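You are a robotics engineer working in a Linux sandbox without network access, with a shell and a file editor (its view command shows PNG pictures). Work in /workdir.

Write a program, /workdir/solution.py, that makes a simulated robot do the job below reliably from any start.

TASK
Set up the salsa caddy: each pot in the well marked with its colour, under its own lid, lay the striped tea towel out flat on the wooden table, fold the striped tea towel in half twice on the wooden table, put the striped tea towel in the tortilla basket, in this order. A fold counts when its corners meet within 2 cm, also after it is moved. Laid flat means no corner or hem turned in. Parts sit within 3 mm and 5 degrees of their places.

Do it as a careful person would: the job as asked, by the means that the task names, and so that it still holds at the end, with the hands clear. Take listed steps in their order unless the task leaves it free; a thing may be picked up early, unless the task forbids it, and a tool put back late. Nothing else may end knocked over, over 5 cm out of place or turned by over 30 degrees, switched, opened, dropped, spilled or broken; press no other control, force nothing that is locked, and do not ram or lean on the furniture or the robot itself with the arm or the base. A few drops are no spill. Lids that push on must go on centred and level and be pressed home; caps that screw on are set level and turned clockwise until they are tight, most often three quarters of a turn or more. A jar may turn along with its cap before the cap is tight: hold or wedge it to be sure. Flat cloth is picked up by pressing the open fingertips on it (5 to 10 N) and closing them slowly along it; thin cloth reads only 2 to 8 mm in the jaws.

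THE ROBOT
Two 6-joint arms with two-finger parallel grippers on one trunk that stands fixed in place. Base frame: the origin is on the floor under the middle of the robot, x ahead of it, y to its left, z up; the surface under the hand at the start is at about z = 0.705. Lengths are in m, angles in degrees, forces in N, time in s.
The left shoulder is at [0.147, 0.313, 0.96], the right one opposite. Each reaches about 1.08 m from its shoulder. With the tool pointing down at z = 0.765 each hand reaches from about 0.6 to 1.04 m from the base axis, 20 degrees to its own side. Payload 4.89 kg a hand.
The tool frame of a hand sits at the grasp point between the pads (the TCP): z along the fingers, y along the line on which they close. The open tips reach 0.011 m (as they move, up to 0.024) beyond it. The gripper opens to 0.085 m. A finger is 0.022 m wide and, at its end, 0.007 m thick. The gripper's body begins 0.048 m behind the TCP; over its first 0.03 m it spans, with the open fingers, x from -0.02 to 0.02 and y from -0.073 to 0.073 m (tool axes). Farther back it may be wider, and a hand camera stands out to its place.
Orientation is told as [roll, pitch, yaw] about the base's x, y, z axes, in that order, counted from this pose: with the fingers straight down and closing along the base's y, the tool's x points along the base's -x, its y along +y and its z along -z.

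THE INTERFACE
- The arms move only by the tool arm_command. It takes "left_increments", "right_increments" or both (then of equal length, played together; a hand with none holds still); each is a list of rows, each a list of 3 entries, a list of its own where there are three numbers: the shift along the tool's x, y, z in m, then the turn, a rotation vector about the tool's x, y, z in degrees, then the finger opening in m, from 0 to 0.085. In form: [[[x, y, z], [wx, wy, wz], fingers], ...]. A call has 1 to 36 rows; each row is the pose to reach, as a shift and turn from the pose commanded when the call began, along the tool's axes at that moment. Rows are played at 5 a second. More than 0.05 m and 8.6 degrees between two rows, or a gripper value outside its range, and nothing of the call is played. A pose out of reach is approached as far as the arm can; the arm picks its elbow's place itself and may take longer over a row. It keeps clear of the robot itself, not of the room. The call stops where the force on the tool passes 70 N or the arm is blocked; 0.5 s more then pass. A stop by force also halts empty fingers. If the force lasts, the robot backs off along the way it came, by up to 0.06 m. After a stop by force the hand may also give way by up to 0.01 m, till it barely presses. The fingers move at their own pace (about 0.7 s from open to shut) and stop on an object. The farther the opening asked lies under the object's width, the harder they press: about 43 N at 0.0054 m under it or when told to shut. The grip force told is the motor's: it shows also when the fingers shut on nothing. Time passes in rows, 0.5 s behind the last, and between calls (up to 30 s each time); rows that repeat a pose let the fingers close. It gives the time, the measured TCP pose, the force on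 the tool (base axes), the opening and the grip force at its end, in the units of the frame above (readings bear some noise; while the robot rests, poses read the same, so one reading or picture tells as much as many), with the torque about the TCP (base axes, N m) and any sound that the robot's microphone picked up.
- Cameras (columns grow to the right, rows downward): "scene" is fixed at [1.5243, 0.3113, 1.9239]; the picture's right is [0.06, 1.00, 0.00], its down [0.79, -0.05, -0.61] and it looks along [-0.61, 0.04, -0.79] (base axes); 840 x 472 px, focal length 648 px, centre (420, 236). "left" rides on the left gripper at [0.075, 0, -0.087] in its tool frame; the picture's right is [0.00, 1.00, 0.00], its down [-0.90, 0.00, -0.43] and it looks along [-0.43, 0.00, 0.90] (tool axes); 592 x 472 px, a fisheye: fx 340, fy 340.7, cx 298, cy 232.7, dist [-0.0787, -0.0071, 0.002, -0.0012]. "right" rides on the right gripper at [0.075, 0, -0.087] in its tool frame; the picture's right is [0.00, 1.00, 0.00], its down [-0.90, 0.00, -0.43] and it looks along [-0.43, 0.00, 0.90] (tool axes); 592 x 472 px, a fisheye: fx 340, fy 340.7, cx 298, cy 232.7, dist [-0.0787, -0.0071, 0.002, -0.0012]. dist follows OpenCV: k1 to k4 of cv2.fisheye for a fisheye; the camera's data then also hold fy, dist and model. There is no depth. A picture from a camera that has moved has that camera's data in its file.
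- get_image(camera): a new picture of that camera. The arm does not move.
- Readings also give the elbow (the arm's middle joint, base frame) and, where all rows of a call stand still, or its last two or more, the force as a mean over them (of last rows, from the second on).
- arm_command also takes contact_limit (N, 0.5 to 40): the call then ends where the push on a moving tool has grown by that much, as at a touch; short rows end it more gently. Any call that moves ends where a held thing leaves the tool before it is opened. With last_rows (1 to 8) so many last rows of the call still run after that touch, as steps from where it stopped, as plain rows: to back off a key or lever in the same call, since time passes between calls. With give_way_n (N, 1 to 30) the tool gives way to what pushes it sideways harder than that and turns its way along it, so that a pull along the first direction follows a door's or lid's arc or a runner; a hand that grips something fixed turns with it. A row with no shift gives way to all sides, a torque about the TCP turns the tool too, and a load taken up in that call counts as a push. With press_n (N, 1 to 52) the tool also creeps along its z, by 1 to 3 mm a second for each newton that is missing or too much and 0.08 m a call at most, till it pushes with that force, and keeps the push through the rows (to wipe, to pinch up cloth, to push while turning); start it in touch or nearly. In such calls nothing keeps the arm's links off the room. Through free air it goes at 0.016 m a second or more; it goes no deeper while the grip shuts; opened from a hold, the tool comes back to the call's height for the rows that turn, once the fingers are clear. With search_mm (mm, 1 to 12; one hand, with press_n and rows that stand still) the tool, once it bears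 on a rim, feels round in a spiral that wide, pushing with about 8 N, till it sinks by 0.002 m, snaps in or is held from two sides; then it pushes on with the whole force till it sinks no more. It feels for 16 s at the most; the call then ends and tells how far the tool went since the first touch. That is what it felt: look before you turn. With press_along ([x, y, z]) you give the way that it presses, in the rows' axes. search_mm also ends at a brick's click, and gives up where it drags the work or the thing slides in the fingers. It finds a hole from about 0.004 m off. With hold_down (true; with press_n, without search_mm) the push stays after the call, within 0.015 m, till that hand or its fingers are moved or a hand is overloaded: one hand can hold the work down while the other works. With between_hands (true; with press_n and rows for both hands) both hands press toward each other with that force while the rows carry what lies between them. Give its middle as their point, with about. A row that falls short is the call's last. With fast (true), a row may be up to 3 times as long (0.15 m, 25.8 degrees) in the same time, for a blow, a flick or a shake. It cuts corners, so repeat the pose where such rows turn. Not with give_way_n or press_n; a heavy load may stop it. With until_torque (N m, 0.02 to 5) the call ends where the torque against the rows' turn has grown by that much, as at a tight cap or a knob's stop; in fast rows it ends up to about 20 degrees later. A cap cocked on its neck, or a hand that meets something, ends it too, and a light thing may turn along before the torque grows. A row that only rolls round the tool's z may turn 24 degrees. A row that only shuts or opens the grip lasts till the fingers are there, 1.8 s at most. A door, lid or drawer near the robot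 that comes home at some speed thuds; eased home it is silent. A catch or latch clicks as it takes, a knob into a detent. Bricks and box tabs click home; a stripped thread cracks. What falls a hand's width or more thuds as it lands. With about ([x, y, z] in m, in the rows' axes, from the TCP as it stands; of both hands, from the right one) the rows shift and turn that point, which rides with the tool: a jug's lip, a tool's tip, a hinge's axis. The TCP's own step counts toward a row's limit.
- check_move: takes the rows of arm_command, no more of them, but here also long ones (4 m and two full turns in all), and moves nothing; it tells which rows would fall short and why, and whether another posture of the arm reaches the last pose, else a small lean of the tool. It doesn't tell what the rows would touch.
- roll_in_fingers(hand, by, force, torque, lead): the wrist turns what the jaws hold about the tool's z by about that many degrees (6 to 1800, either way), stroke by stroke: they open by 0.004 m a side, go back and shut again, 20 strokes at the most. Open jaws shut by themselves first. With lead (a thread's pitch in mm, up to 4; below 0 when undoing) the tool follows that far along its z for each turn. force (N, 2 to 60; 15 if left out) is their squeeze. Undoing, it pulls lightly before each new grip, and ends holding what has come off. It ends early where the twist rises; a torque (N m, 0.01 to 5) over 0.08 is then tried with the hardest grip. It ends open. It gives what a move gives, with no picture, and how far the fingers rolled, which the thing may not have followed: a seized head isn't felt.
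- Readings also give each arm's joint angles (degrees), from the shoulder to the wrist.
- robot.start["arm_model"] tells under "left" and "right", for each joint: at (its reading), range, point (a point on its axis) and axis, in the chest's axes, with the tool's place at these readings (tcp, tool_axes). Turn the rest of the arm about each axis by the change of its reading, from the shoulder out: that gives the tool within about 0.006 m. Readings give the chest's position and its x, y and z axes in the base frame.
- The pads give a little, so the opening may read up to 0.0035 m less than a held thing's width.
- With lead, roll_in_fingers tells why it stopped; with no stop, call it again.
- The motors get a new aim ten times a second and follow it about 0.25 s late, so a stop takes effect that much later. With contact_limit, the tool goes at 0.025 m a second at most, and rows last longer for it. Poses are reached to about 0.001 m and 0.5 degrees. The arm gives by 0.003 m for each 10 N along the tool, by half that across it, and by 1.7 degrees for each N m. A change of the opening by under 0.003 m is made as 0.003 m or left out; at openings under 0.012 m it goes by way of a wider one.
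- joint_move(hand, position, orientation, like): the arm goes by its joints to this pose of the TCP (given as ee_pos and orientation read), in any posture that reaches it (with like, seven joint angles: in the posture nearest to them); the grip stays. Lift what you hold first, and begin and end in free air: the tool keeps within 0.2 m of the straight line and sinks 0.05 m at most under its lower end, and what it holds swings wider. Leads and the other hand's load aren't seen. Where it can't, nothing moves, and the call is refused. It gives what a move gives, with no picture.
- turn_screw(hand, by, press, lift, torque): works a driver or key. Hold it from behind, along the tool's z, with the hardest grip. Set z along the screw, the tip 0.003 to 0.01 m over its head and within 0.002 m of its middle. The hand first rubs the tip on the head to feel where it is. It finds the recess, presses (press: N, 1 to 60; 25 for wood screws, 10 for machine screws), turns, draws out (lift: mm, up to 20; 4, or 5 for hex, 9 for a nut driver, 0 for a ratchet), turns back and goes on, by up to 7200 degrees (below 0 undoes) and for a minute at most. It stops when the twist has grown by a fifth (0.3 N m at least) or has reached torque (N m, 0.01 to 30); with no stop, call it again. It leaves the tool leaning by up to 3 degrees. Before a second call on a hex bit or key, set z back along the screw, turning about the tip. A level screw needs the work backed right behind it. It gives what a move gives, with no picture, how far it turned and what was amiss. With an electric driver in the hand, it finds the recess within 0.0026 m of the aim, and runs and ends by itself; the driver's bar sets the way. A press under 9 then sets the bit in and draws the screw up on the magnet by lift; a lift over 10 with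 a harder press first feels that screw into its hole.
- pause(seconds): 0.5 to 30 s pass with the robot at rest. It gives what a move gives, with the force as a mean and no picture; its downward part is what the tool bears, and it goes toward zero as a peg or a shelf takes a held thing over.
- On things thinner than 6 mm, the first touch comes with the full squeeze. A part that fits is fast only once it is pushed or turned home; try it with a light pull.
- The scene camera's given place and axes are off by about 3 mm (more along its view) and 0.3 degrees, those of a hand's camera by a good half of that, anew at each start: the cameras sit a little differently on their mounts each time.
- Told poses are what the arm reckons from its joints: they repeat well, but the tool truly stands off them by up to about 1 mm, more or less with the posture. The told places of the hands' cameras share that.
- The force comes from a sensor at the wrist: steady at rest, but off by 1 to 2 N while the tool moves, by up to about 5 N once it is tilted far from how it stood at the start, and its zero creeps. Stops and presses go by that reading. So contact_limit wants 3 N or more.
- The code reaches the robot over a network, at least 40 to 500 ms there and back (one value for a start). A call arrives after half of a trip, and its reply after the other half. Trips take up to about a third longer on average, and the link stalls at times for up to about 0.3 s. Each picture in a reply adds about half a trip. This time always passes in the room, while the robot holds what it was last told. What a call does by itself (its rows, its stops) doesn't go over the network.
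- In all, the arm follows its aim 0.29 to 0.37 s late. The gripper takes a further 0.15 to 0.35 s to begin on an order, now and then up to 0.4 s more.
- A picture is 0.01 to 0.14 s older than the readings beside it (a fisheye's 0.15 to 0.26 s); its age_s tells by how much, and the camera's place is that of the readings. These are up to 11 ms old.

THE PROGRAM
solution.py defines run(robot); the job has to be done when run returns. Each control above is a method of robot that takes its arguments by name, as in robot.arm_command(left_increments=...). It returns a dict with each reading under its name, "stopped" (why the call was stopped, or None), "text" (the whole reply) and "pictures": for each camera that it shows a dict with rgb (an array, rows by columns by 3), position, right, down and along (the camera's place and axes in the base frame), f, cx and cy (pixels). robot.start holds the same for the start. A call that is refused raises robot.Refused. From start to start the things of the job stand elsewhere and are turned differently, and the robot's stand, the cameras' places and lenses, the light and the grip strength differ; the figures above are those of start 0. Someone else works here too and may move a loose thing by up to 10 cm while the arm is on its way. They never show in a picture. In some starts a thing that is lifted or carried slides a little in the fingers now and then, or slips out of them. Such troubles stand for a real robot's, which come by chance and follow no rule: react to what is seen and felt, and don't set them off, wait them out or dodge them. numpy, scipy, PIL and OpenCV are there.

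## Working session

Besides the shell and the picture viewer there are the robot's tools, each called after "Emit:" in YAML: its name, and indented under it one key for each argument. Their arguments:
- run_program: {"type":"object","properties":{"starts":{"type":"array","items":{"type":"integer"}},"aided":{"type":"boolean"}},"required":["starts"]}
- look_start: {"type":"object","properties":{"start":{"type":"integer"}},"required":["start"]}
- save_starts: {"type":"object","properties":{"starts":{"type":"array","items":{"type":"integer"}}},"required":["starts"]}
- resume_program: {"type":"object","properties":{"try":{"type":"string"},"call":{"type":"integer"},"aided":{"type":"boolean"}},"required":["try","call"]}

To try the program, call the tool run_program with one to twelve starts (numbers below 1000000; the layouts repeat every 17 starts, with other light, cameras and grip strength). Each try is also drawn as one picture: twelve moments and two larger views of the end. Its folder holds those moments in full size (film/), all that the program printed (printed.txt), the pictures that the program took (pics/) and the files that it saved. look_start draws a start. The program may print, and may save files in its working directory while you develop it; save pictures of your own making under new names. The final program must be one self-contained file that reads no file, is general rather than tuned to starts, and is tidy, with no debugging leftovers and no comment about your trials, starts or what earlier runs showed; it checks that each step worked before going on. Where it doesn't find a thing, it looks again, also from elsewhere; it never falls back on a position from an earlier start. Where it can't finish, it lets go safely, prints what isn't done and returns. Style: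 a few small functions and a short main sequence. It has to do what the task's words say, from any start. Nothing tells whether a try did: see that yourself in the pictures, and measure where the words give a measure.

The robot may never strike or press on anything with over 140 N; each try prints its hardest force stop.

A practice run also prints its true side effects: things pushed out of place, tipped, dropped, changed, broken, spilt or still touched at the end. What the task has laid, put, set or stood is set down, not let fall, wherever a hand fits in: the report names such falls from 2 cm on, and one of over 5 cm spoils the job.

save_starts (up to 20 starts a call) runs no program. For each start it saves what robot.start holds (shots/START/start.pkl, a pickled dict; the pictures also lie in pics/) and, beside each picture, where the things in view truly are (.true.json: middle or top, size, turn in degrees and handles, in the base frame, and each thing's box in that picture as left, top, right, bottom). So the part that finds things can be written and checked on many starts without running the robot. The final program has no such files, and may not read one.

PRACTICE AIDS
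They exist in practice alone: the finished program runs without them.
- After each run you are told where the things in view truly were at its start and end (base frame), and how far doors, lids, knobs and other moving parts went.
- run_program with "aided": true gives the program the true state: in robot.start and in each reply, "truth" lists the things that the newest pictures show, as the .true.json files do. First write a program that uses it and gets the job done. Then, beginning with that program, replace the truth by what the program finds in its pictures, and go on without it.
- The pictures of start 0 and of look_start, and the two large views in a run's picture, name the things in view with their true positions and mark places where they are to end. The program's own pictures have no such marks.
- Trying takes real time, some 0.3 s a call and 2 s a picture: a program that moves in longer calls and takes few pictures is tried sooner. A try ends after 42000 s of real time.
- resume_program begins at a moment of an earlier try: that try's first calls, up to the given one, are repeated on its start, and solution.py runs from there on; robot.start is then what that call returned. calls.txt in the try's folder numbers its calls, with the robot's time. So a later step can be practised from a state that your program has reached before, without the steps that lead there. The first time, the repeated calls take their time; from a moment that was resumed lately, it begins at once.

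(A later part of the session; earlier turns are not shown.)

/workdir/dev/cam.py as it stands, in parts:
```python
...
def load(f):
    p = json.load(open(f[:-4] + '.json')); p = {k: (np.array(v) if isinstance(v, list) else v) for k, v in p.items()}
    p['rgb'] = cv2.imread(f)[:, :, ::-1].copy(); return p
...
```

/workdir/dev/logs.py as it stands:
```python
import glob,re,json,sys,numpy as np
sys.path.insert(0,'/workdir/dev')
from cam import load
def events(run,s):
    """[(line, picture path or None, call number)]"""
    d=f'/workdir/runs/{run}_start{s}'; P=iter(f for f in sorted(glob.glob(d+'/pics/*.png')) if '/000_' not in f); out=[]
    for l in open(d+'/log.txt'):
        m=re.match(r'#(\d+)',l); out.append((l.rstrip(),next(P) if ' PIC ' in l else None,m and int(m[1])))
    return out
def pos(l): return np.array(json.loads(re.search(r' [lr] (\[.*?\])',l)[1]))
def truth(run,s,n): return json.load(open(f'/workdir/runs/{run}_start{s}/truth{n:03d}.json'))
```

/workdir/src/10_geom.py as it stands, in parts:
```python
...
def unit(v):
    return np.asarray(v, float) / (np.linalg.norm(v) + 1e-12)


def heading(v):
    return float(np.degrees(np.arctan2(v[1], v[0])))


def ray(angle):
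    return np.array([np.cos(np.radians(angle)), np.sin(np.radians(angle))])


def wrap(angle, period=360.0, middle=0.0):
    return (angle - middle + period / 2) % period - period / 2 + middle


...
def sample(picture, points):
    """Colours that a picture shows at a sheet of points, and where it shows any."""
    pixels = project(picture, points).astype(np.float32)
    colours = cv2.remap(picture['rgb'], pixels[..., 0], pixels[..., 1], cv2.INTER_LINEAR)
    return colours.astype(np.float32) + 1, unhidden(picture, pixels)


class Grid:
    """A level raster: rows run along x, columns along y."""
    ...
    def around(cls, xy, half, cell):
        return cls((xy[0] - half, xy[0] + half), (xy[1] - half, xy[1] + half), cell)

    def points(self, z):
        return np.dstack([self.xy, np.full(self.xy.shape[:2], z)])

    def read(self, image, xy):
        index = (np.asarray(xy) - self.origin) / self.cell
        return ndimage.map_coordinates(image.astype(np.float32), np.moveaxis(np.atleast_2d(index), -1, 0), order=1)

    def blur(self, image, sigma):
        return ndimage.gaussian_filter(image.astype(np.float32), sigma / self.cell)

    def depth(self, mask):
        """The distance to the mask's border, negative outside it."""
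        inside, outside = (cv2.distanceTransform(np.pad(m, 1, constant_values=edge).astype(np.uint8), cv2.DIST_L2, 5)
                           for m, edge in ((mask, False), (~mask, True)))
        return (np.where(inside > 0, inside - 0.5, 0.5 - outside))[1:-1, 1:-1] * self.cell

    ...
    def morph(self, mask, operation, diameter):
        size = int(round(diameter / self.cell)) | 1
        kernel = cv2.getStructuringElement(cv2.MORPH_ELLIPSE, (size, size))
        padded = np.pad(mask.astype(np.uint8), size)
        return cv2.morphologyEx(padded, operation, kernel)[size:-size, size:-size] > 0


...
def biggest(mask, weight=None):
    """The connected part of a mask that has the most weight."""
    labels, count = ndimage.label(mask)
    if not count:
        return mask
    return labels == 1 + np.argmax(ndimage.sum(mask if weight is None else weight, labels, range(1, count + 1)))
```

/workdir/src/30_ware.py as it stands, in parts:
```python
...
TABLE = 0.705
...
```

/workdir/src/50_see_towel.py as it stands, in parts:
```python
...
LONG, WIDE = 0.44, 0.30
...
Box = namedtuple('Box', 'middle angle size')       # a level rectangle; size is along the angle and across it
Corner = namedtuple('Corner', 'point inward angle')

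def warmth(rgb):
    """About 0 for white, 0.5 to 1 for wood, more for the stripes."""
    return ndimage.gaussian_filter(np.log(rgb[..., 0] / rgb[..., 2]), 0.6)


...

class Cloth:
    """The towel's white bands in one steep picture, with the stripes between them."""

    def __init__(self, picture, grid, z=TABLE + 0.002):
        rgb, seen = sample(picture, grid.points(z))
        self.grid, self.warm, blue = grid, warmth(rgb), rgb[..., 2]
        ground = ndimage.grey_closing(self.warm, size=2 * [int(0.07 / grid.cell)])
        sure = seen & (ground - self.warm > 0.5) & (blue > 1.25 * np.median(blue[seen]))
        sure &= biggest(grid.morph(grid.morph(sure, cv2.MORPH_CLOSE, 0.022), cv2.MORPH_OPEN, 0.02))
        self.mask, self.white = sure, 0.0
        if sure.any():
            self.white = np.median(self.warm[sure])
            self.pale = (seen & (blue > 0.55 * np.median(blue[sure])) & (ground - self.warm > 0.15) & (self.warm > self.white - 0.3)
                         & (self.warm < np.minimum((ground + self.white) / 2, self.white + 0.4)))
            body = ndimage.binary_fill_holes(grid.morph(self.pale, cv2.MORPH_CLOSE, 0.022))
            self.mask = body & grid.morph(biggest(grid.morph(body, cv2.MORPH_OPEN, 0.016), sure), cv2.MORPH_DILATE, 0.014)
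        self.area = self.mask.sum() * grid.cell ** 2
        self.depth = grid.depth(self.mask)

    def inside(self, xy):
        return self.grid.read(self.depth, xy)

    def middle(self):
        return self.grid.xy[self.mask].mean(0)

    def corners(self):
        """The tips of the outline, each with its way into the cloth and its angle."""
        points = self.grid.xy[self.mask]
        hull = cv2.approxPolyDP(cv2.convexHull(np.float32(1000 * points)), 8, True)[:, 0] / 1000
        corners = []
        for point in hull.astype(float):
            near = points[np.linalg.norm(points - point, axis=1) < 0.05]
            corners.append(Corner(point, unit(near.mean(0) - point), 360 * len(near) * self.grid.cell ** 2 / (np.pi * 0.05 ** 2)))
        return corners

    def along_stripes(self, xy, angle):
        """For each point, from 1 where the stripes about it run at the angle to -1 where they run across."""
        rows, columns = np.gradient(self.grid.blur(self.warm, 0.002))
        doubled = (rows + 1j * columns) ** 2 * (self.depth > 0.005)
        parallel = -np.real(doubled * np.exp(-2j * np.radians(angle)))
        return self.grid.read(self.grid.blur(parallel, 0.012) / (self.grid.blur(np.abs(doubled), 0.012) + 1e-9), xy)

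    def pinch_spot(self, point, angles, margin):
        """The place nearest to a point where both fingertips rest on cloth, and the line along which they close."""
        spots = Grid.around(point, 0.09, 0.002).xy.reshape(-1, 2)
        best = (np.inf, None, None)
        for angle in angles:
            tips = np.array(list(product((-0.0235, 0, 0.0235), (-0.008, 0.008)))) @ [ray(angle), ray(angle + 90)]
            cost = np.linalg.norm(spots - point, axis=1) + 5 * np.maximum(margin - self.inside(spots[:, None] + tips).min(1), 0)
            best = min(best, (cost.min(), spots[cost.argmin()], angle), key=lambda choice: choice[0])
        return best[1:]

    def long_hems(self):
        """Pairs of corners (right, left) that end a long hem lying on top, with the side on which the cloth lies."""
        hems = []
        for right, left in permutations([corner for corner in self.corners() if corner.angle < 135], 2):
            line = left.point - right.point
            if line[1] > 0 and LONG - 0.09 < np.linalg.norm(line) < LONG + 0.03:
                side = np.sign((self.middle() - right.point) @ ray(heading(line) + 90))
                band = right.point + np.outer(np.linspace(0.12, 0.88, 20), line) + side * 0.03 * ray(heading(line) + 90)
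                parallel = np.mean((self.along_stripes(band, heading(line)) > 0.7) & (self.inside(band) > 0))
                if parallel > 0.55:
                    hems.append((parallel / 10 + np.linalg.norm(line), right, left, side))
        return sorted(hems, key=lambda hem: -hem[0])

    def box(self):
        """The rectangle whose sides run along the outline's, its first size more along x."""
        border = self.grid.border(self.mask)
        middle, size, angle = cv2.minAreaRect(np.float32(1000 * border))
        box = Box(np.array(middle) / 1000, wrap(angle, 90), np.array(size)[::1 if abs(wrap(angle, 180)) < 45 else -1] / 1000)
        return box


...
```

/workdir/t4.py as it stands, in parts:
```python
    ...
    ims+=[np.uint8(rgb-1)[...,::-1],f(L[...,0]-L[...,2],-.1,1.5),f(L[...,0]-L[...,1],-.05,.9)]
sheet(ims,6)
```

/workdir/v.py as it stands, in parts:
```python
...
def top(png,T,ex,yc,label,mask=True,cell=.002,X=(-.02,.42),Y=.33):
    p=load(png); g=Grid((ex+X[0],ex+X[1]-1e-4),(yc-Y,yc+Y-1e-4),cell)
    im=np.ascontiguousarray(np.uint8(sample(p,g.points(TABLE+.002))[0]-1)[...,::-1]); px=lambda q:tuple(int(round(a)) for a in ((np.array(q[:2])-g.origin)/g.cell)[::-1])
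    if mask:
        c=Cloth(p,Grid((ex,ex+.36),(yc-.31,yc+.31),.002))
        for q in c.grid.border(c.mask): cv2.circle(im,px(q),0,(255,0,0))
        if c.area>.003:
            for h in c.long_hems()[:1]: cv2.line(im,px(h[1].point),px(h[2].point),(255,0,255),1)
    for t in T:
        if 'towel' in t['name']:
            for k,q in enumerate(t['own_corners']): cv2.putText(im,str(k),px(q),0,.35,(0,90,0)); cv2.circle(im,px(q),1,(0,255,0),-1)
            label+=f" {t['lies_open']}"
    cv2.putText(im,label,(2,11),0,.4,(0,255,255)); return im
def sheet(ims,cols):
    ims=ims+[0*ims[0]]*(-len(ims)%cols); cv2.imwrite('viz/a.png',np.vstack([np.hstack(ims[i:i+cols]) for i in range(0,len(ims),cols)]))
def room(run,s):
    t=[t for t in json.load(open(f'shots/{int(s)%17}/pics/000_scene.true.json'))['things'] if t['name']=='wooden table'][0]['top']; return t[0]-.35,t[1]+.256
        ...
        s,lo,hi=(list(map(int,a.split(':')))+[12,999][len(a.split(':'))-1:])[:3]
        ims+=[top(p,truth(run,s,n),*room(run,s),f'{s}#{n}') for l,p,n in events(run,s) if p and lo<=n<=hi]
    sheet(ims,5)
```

View /workdir/viz/a.png

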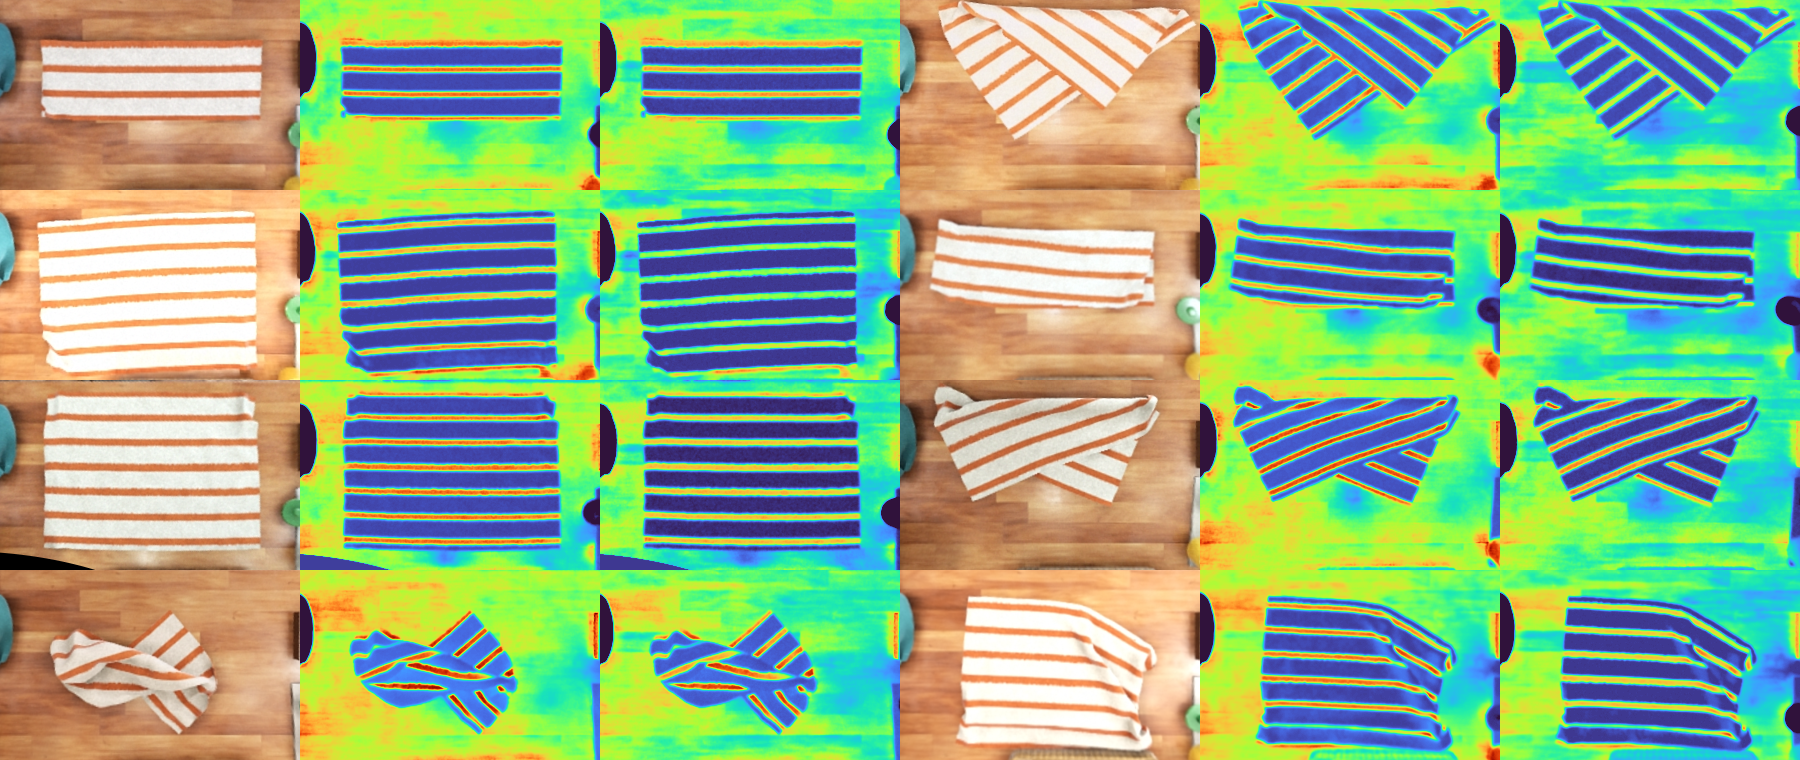

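```bash
cd /workdir && python3 - <<'EOF'
s=open('src/50_see_towel.py').read()
s=s[:s.index('class Cloth:')]
s=s.replace("Corner = namedtuple('Corner', 'point inward angle')","""Tip = namedtuple('Tip', 'point inward along across square')
Tip.__doc__ = \"\"\"A tip of the outline: its ways into the cloth, and from 0 to 1 how much it looks like one of the towel's corners.\"\"\"
Hem = namedtuple('Hem', 'right left side clean')  # side: 1 if the cloth lies toward the robot; clean: between two corners""")
s+='''class Cloth:
    """The towel's white bands in one steep picture, with the stripes between them."""

    def __init__(self, picture, grid, z=TABLE + 0.002):
        rgb, seen = sample(picture, grid.points(z))
        self.grid, self.warm = grid, warmth(rgb)
        self.white = self.white_bands(rgb, seen)
        body = ndimage.binary_fill_holes(grid.morph(self.white, cv2.MORPH_CLOSE, 0.022))
        self.mask = body & grid.morph(biggest(grid.morph(body, cv2.MORPH_OPEN, 0.016)), cv2.MORPH_DILATE, 0.014)
        self.points, self.depth = grid.xy[self.mask], grid.depth(self.mask)
        self.area = len(self.points) * grid.cell ** 2
        rows, columns = np.gradient(grid.blur(self.warm, 0.002))
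        self.grain = -(rows + 1j * columns) ** 2 * (self.depth > 0.004)      # twice the stripes' direction

    def white_bands(self, rgb, seen):
        """Grow the surely white up to sharp edges; glare fades softly into the wood and so stays out."""
        grid, blue = self.grid, rgb[..., 2]
        ground = ndimage.grey_closing(self.warm, size=2 * [int(0.07 / grid.cell)])
        sure = seen & (ground - self.warm > 0.5) & (blue > 1.25 * np.median(blue[seen]))
        sure &= biggest(grid.morph(grid.morph(sure, cv2.MORPH_CLOSE, 0.022), cv2.MORPH_OPEN, 0.02))
        if not sure.any():
            return sure
        excess, dim = self.warm - np.median(self.warm[sure]), blue / np.median(blue[sure])
        beside_edge = grid.morph(ndimage.gaussian_gradient_magnitude(self.warm, 1) > 0.07, cv2.MORPH_DILATE, 0.012)
        seeds = np.where(sure & beside_edge & (np.abs(excess) < 0.07), 1, 2 * (~seen | (np.abs(excess - 0.1) > 0.32) | (dim < 0.45)))
        image = np.uint8(np.clip(np.dstack([60 + 200 * excess, 100 * dim, 0 * dim]), 0, 255))
        labels = cv2.watershed(np.pad(image, ((1, 1), (1, 1), (0, 0))), np.pad(seeds.astype(np.int32), 1))[1:-1, 1:-1]
        return (labels == 1) | (labels < 0) & (excess < 0.35)

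    def inside(self, xy):
        return self.grid.read(self.depth, xy)

    def tips(self):
        hull = cv2.approxPolyDP(cv2.convexHull(np.float32(1000 * self.points)), 6, True)[:, 0].astype(float) / 1000
        return [self.tip_at(point) for point in hull]

    def tip_at(self, point):
        """One of the towel's corners fills a square that is set along the stripes."""
        distance = np.linalg.norm(self.grid.xy - point, axis=-1)
        near, grain = self.grid.xy[self.mask & (distance < 0.055)], self.grain[distance < 0.075]
        inward, angle = unit(near.mean(0) - point), np.degrees(np.angle(grain.sum())) / 2
        axes = np.array([way * np.sign(way @ inward + 1e-9) for way in (ray(angle), ray(angle + 90))])
        local = near @ axes.T
        apex = np.percentile(local, 2, axis=0) - 0.001
        filled = np.all(local - apex < 0.034, 1).sum() * (self.grid.cell / 0.034) ** 2
        square = min(filled, 1) * min(abs(grain.sum()) / (np.abs(grain).sum() + 1e-9) / 0.85, 1)
        return Tip(apex @ axes if square > 0.85 else point, inward, *axes, square)

    def pinch_spot(self, point, angles, margin):
        """The place nearest to a point where both fingertips rest on cloth, and the line along which they close."""
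        spots = Grid.around(point, 0.09, 0.002).xy.reshape(-1, 2)
        best = (np.inf, None, None)
        for angle in angles:
            tips = np.array(list(product((-0.0235, 0, 0.0235), (-0.008, 0.008)))) @ [ray(angle), ray(angle + 90)]
            cost = np.linalg.norm(spots - point, axis=1) + 5 * np.maximum(margin - self.inside(spots[:, None] + tips).min(1), 0)
            best = min(best, (cost.min(), spots[cost.argmin()], angle), key=lambda choice: choice[0])
        return best[1:]

    def long_hems(self):
        """The long hems that lie on top and begin at one of the towel's corners, the best first."""
        grain = self.grid.blur(self.grain.real, 0.012) + 1j * self.grid.blur(self.grain.imag, 0.012)
        hems = []
        for corner, end in permutations(self.tips(), 2):
            line = end.point - corner.point
            length, clean = np.linalg.norm(line), end.square > 0.85
            if corner.square > 0.85 and LONG - 0.06 < length < LONG + 0.025 and line @ corner.along > 0.985 * length:
                band = corner.point + np.outer(np.linspace(0.1, 0.85, 20), line) + 0.025 * corner.across
                parallel = np.mean((self.grid.read(np.cos(np.angle(grain) - 2 * np.radians(heading(line))), band) > 0.8) & (self.inside(band) > 0))
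                right, left = sorted((corner.point, end.point), key=lambda point: point[1])
                if parallel > 0.7:
                    hem = Hem(right, left, np.sign(corner.across @ ray(heading(left - right) + 90)), clean)
                    hems.append((length + parallel / 20 + (corner.square + end.square) / 10 * clean, hem))
        return [hem for _, hem in sorted(hems, key=lambda pair: -pair[0])]

    def box(self):
        """The least rectangle around the outline, its first size more along x."""
        middle, size, angle = cv2.minAreaRect(np.float32(1000 * self.points))
        return Box(np.array(middle) / 1000, wrap(angle, 90), np.array(size)[::1 if abs(wrap(angle, 180)) < 45 else -1] / 1000)
'''
open('src/50_see_towel.py','w').write(s)
s=open('v.py').read()
s=s.replace("Grid((ex,ex+.36),(yc-.31,yc+.31),.002)","Grid((ex,ex+.36),(yc-.28,yc+.28),.002)").replace("for h in c.long_hems()[:1]: cv2.line(im,px(h[1].point),px(h[2].point),(255,0,255),1)","""for h in c.long_hems()[:1]: cv2.line(im,px(h.right),px(h.left),(255,0,255),1)
            for k in c.tips():
                if k.square>.7: cv2.putText(im,f'{100*k.square:.0f}',px(k.point+.03*k.inward+(0,-.012)),0,.35,(0,0,0))""")
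s=s.replace("for l,p,n in events(run,s) if p and lo<=n<=hi]","for l,p,n in events(run,s) if p and lo<=n<=hi and load(p)['position'][0]<room(run,s)[0]+.3]").replace("sheet(ims,5)","sheet(ims,6)")
open('v.py','w').write(s)
EOF
python3 v.py 009 7:16 14:16 11:16
```

```text
(no output)
```

View /workdir/viz/a.png

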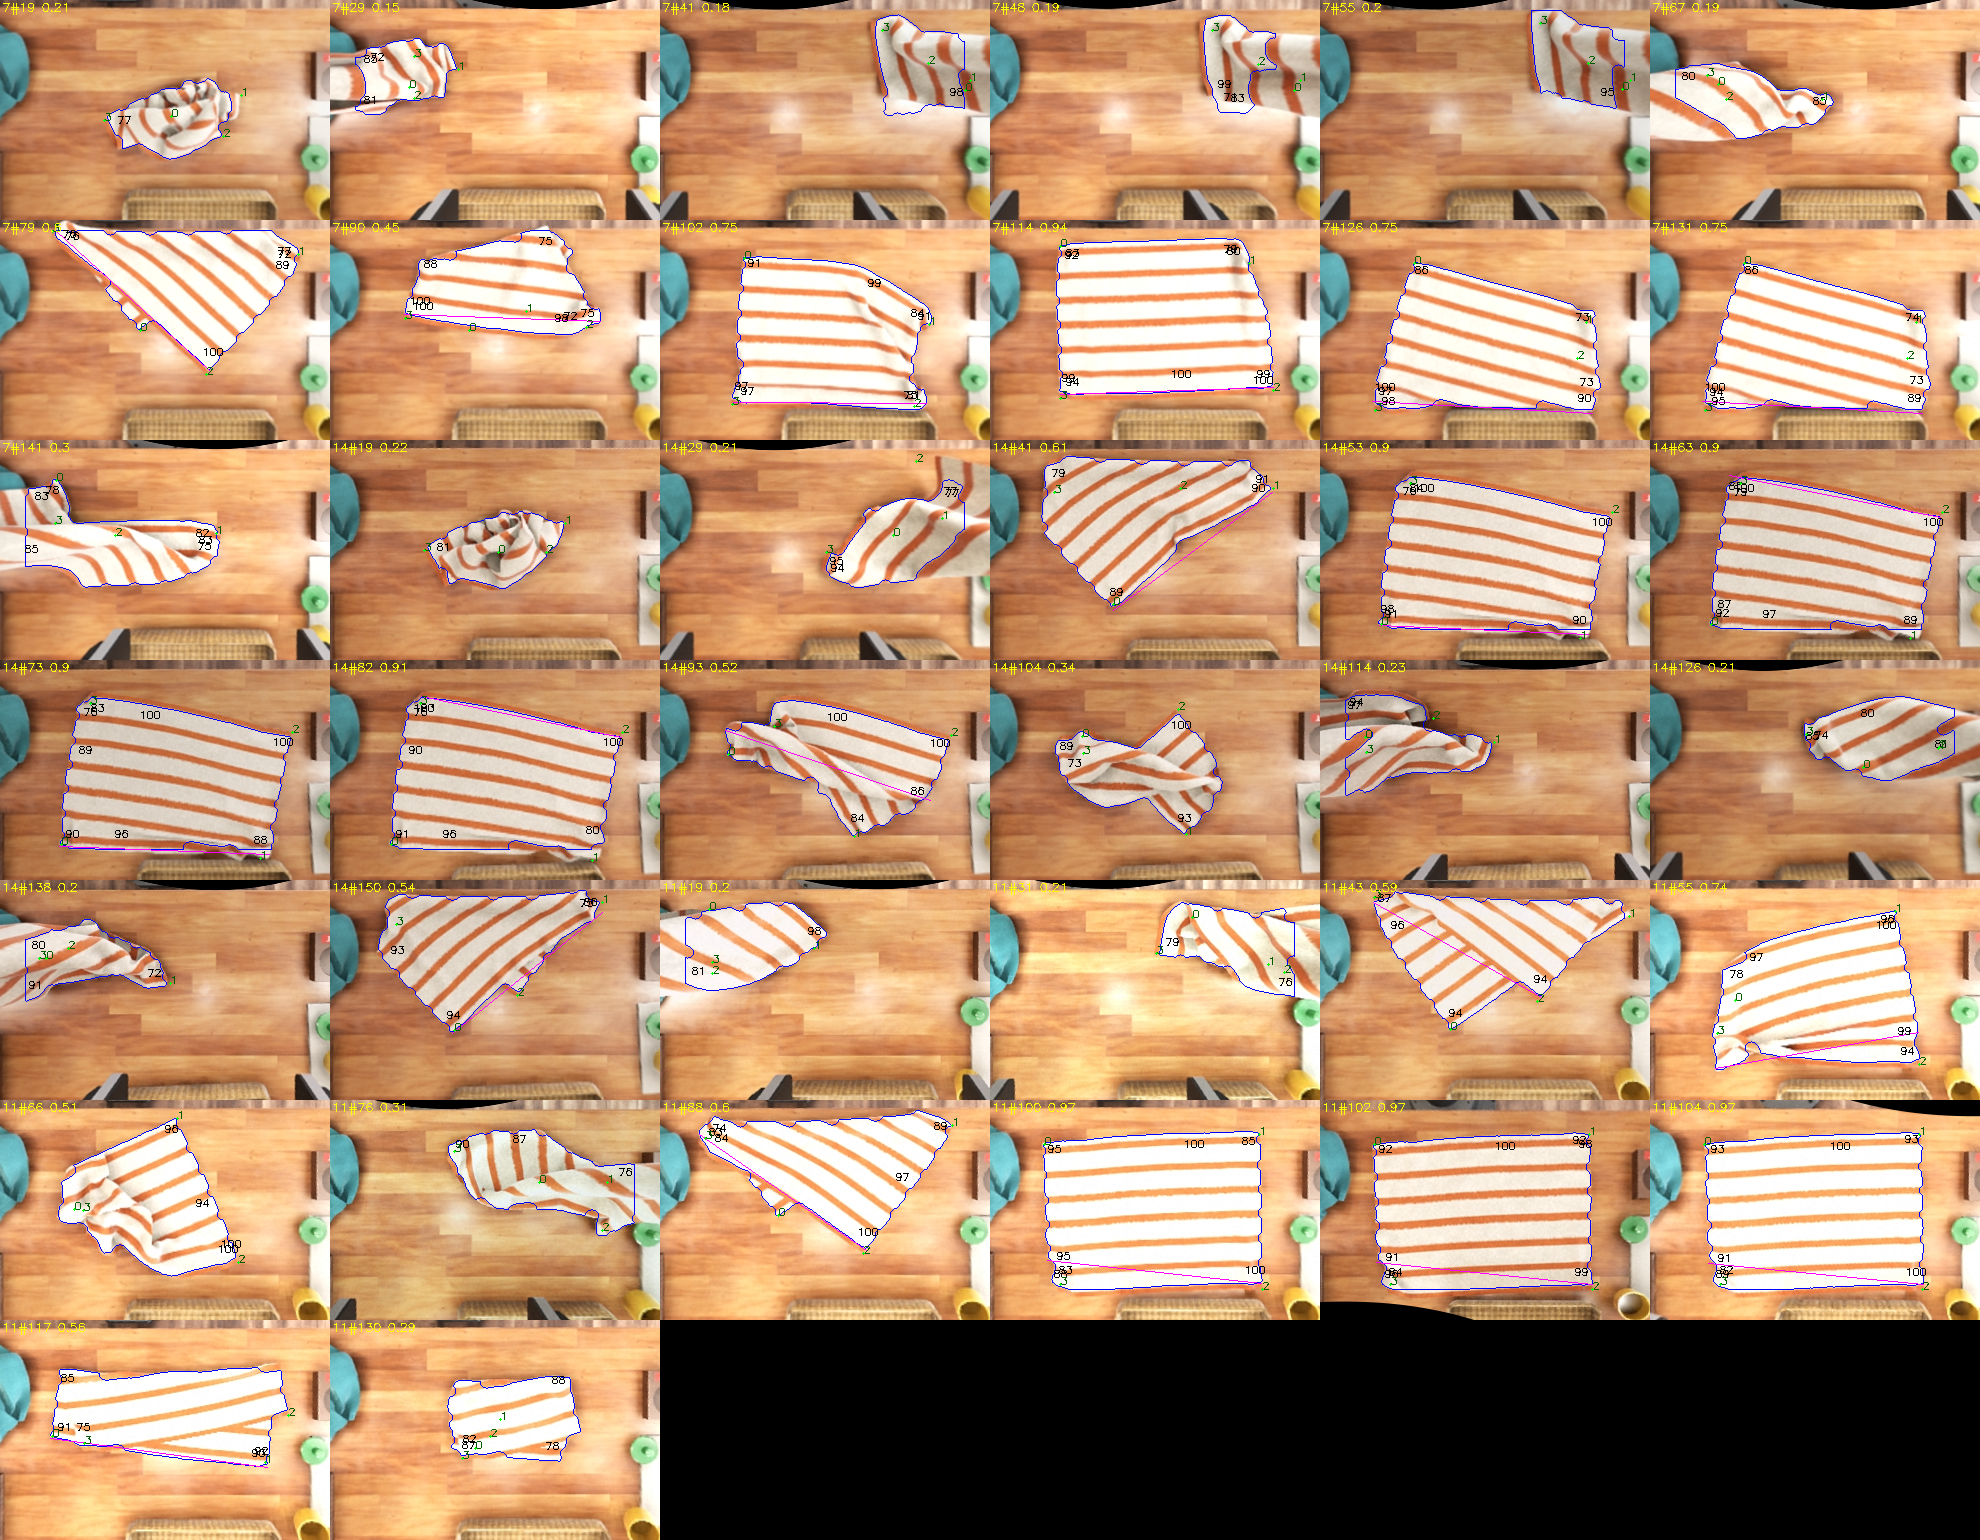

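```bash
cd /workdir && python3 - <<'EOF'
s=open('src/50_see_towel.py').read()
a,b=s.index('    def tip_at('),s.index('    def pinch_spot')
s=s[:a]+'''    def tip_at(self, point):
        """One of the towel's corners has two straight edges that meet squarely, one of them along the stripes."""
        distance = np.linalg.norm(self.grid.xy - point, axis=-1)
        inward, grain = unit(self.grid.xy[self.mask & (distance < 0.05)].mean(0) - point), self.grain[distance < 0.08].sum()
        rim = self.grid.xy[self.mask & (self.depth < self.grid.cell) & (distance > 0.02) & (distance < 0.08)]
        edges = [rim[side * (rim - point) @ ray(heading(inward) + 90) > 0] for side in (1, -1)]
        if min(map(len, edges)) < 15:
            return Tip(point, inward, inward, inward, 9.0)
        ways, normals = np.array([np.linalg.svd(edge - edge.mean(0))[2] for edge in edges]).swapaxes(0, 1)
        apex = np.linalg.lstsq(normals, [edge.mean(0) @ normal for edge, normal in zip(edges, normals)], rcond=None)[0]
        along, across = sorted((way * np.sign(way @ inward) for way in ways), key=lambda way: abs(wrap(2 * heading(way) - np.degrees(np.angle(grain)))))
        flaw = max(np.linalg.norm(self.points - apex, axis=1).min() / 0.007, abs(along @ across) / 0.25,
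                   max(np.std(edge @ normal) for edge, normal in zip(edges, normals)) / 0.0025,
                   abs(wrap(2 * heading(along) - np.degrees(np.angle(grain)))) / 25)
        return Tip(apex if flaw < 2 else point, inward, along, across, flaw)

'''+s[b:]
s=s.replace("'point inward along across square'","'point inward along across flaw'").replace("and from 0 to 1 how much it looks like one of the towel's corners","and a flaw that is under 1 for a flat corner of the towel")
s=s.replace("end.square > 0.85","end.flaw < 1").replace("corner.square > 0.85 and LONG - 0.06","corner.flaw < 2 and LONG - 0.06").replace("(corner.square + end.square) / 10 * clean","0.05 * (4 - corner.flaw - min(end.flaw, 2))").replace("np.linalg.norm(line), end.flaw < 1","np.linalg.norm(line), max(corner.flaw, end.flaw) < 1")
open('src/50_see_towel.py','w').write(s)
s=open('v.py').read()
s=s.replace("if k.square>.7: cv2.putText(im,f'{100*k.square:.0f}'","if k.flaw<2.5: cv2.putText(im,f'{k.flaw:.1f}'")
open('v.py','w').write(s)
EOF
cat > t5.py <<'EOF'
from v import *
ims=[]
for s in (0,1,5,7,8,11,14):
    ex,yc=room('009',s)
    for l,p,n in events('009',s):
        if p and n>16 and load(p)['position'][2]>1.2:
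            T=truth('009',s,n); o=[t for t in T if 'towel' in t['name']][0]['lies_open']
            if o>.4 and (s,n) not in ((8,74),(11,104),(5,101),(14,63),(14,73),(7,131),(1,61),(11,117)): ims.append(top(p,T,ex,yc,f'{s}#{n}',X=(-.01,.39),Y=.29))
sheet(ims,7)
EOF
python3 t5.py
```

```text
(no output)
```

View /workdir/viz/a.png

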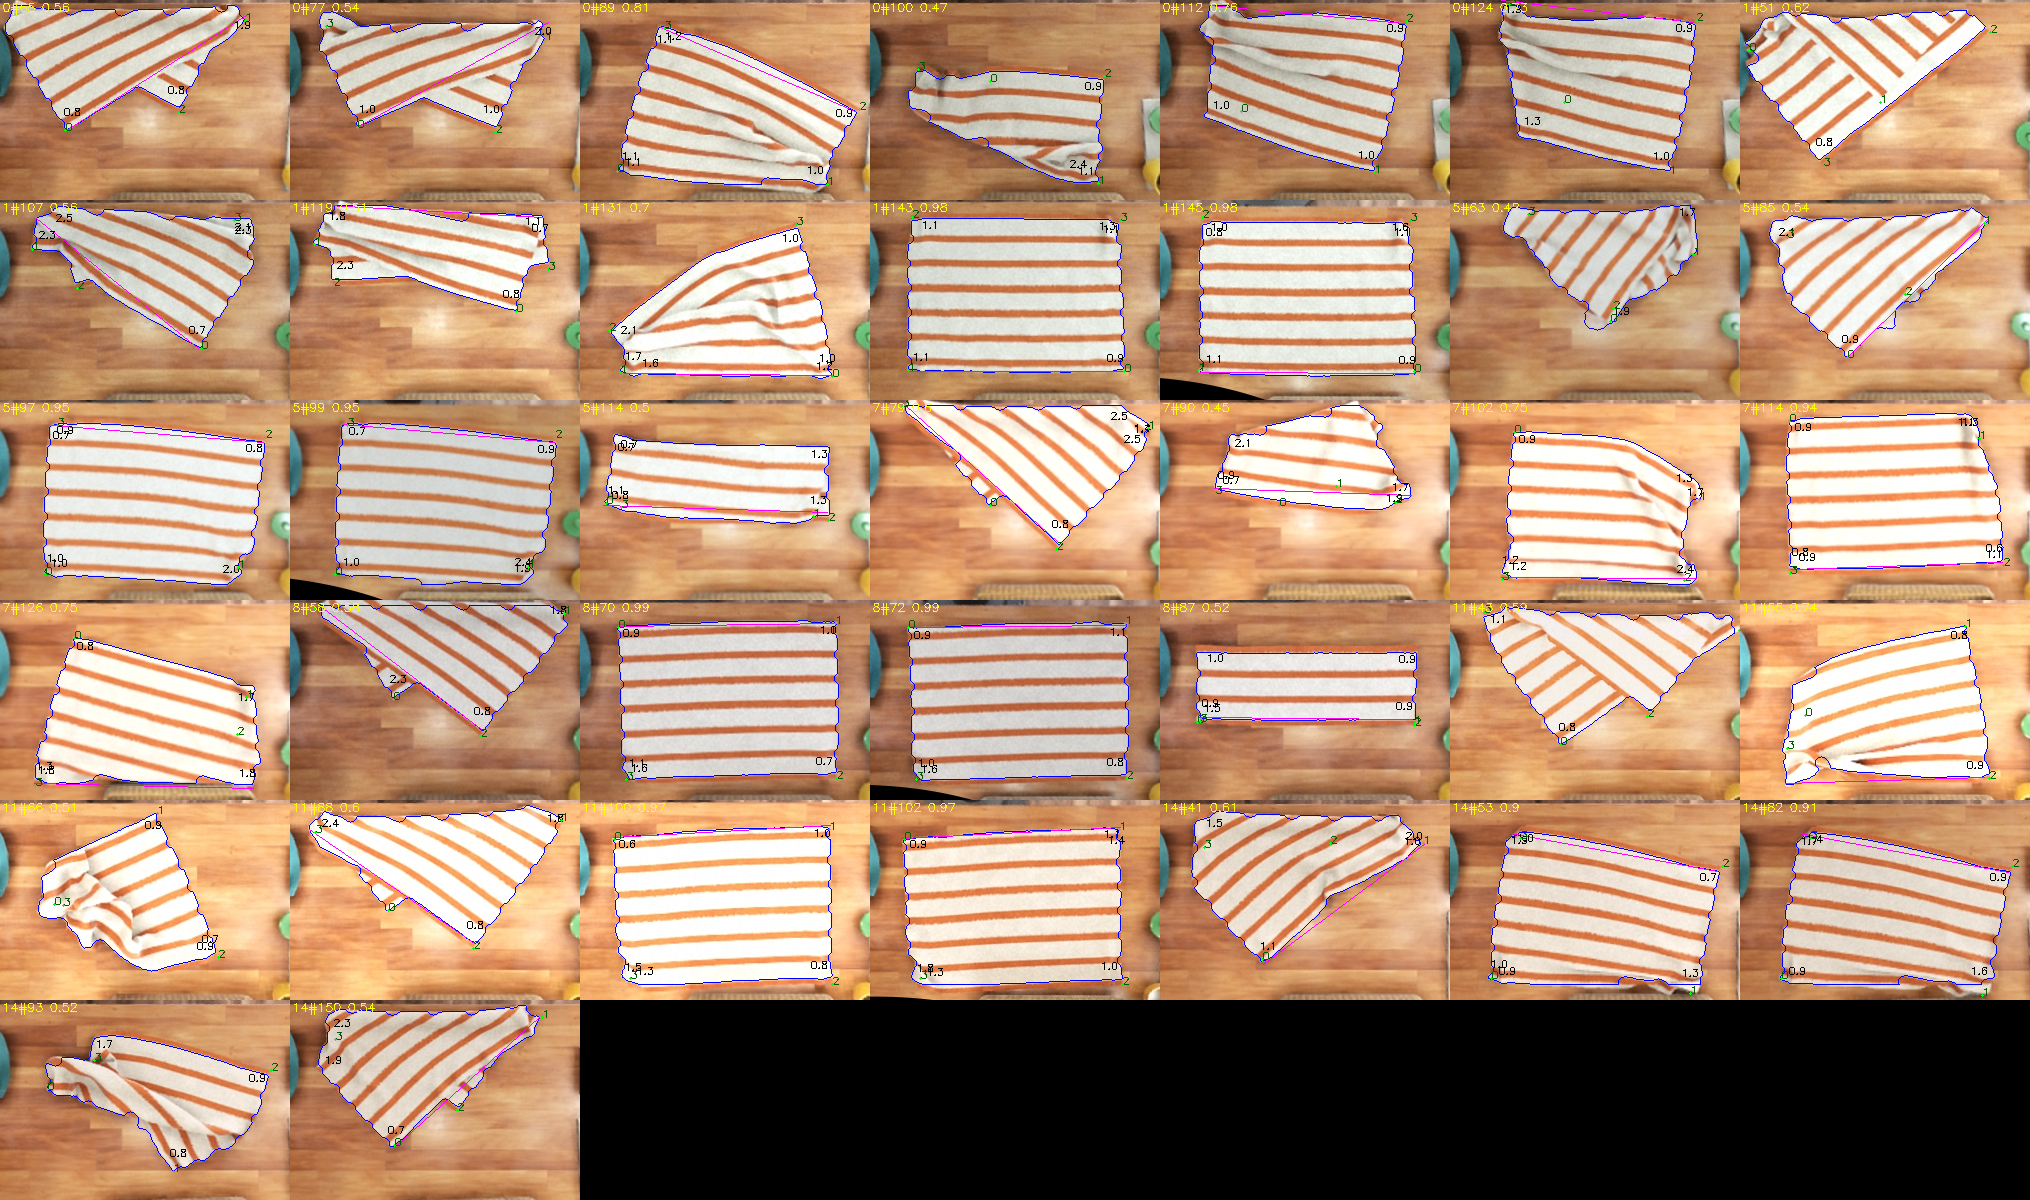

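```bash
cd /workdir && ls && wc -l src/*
```

```text
build.py
dev
m.py
mock.py
montage.py
pics
runs
shots
solution.py
src
start0
t1.py
t2.py
t3.py
t4.py
t5.py
tr.py
v.py
viz
  142 src/10_geom.py
  104 src/20_arms.py
  132 src/30_ware.py
  143 src/40_salsa.py
  128 src/50_see_towel.py
  237 src/60_towel.py
  886 total
```

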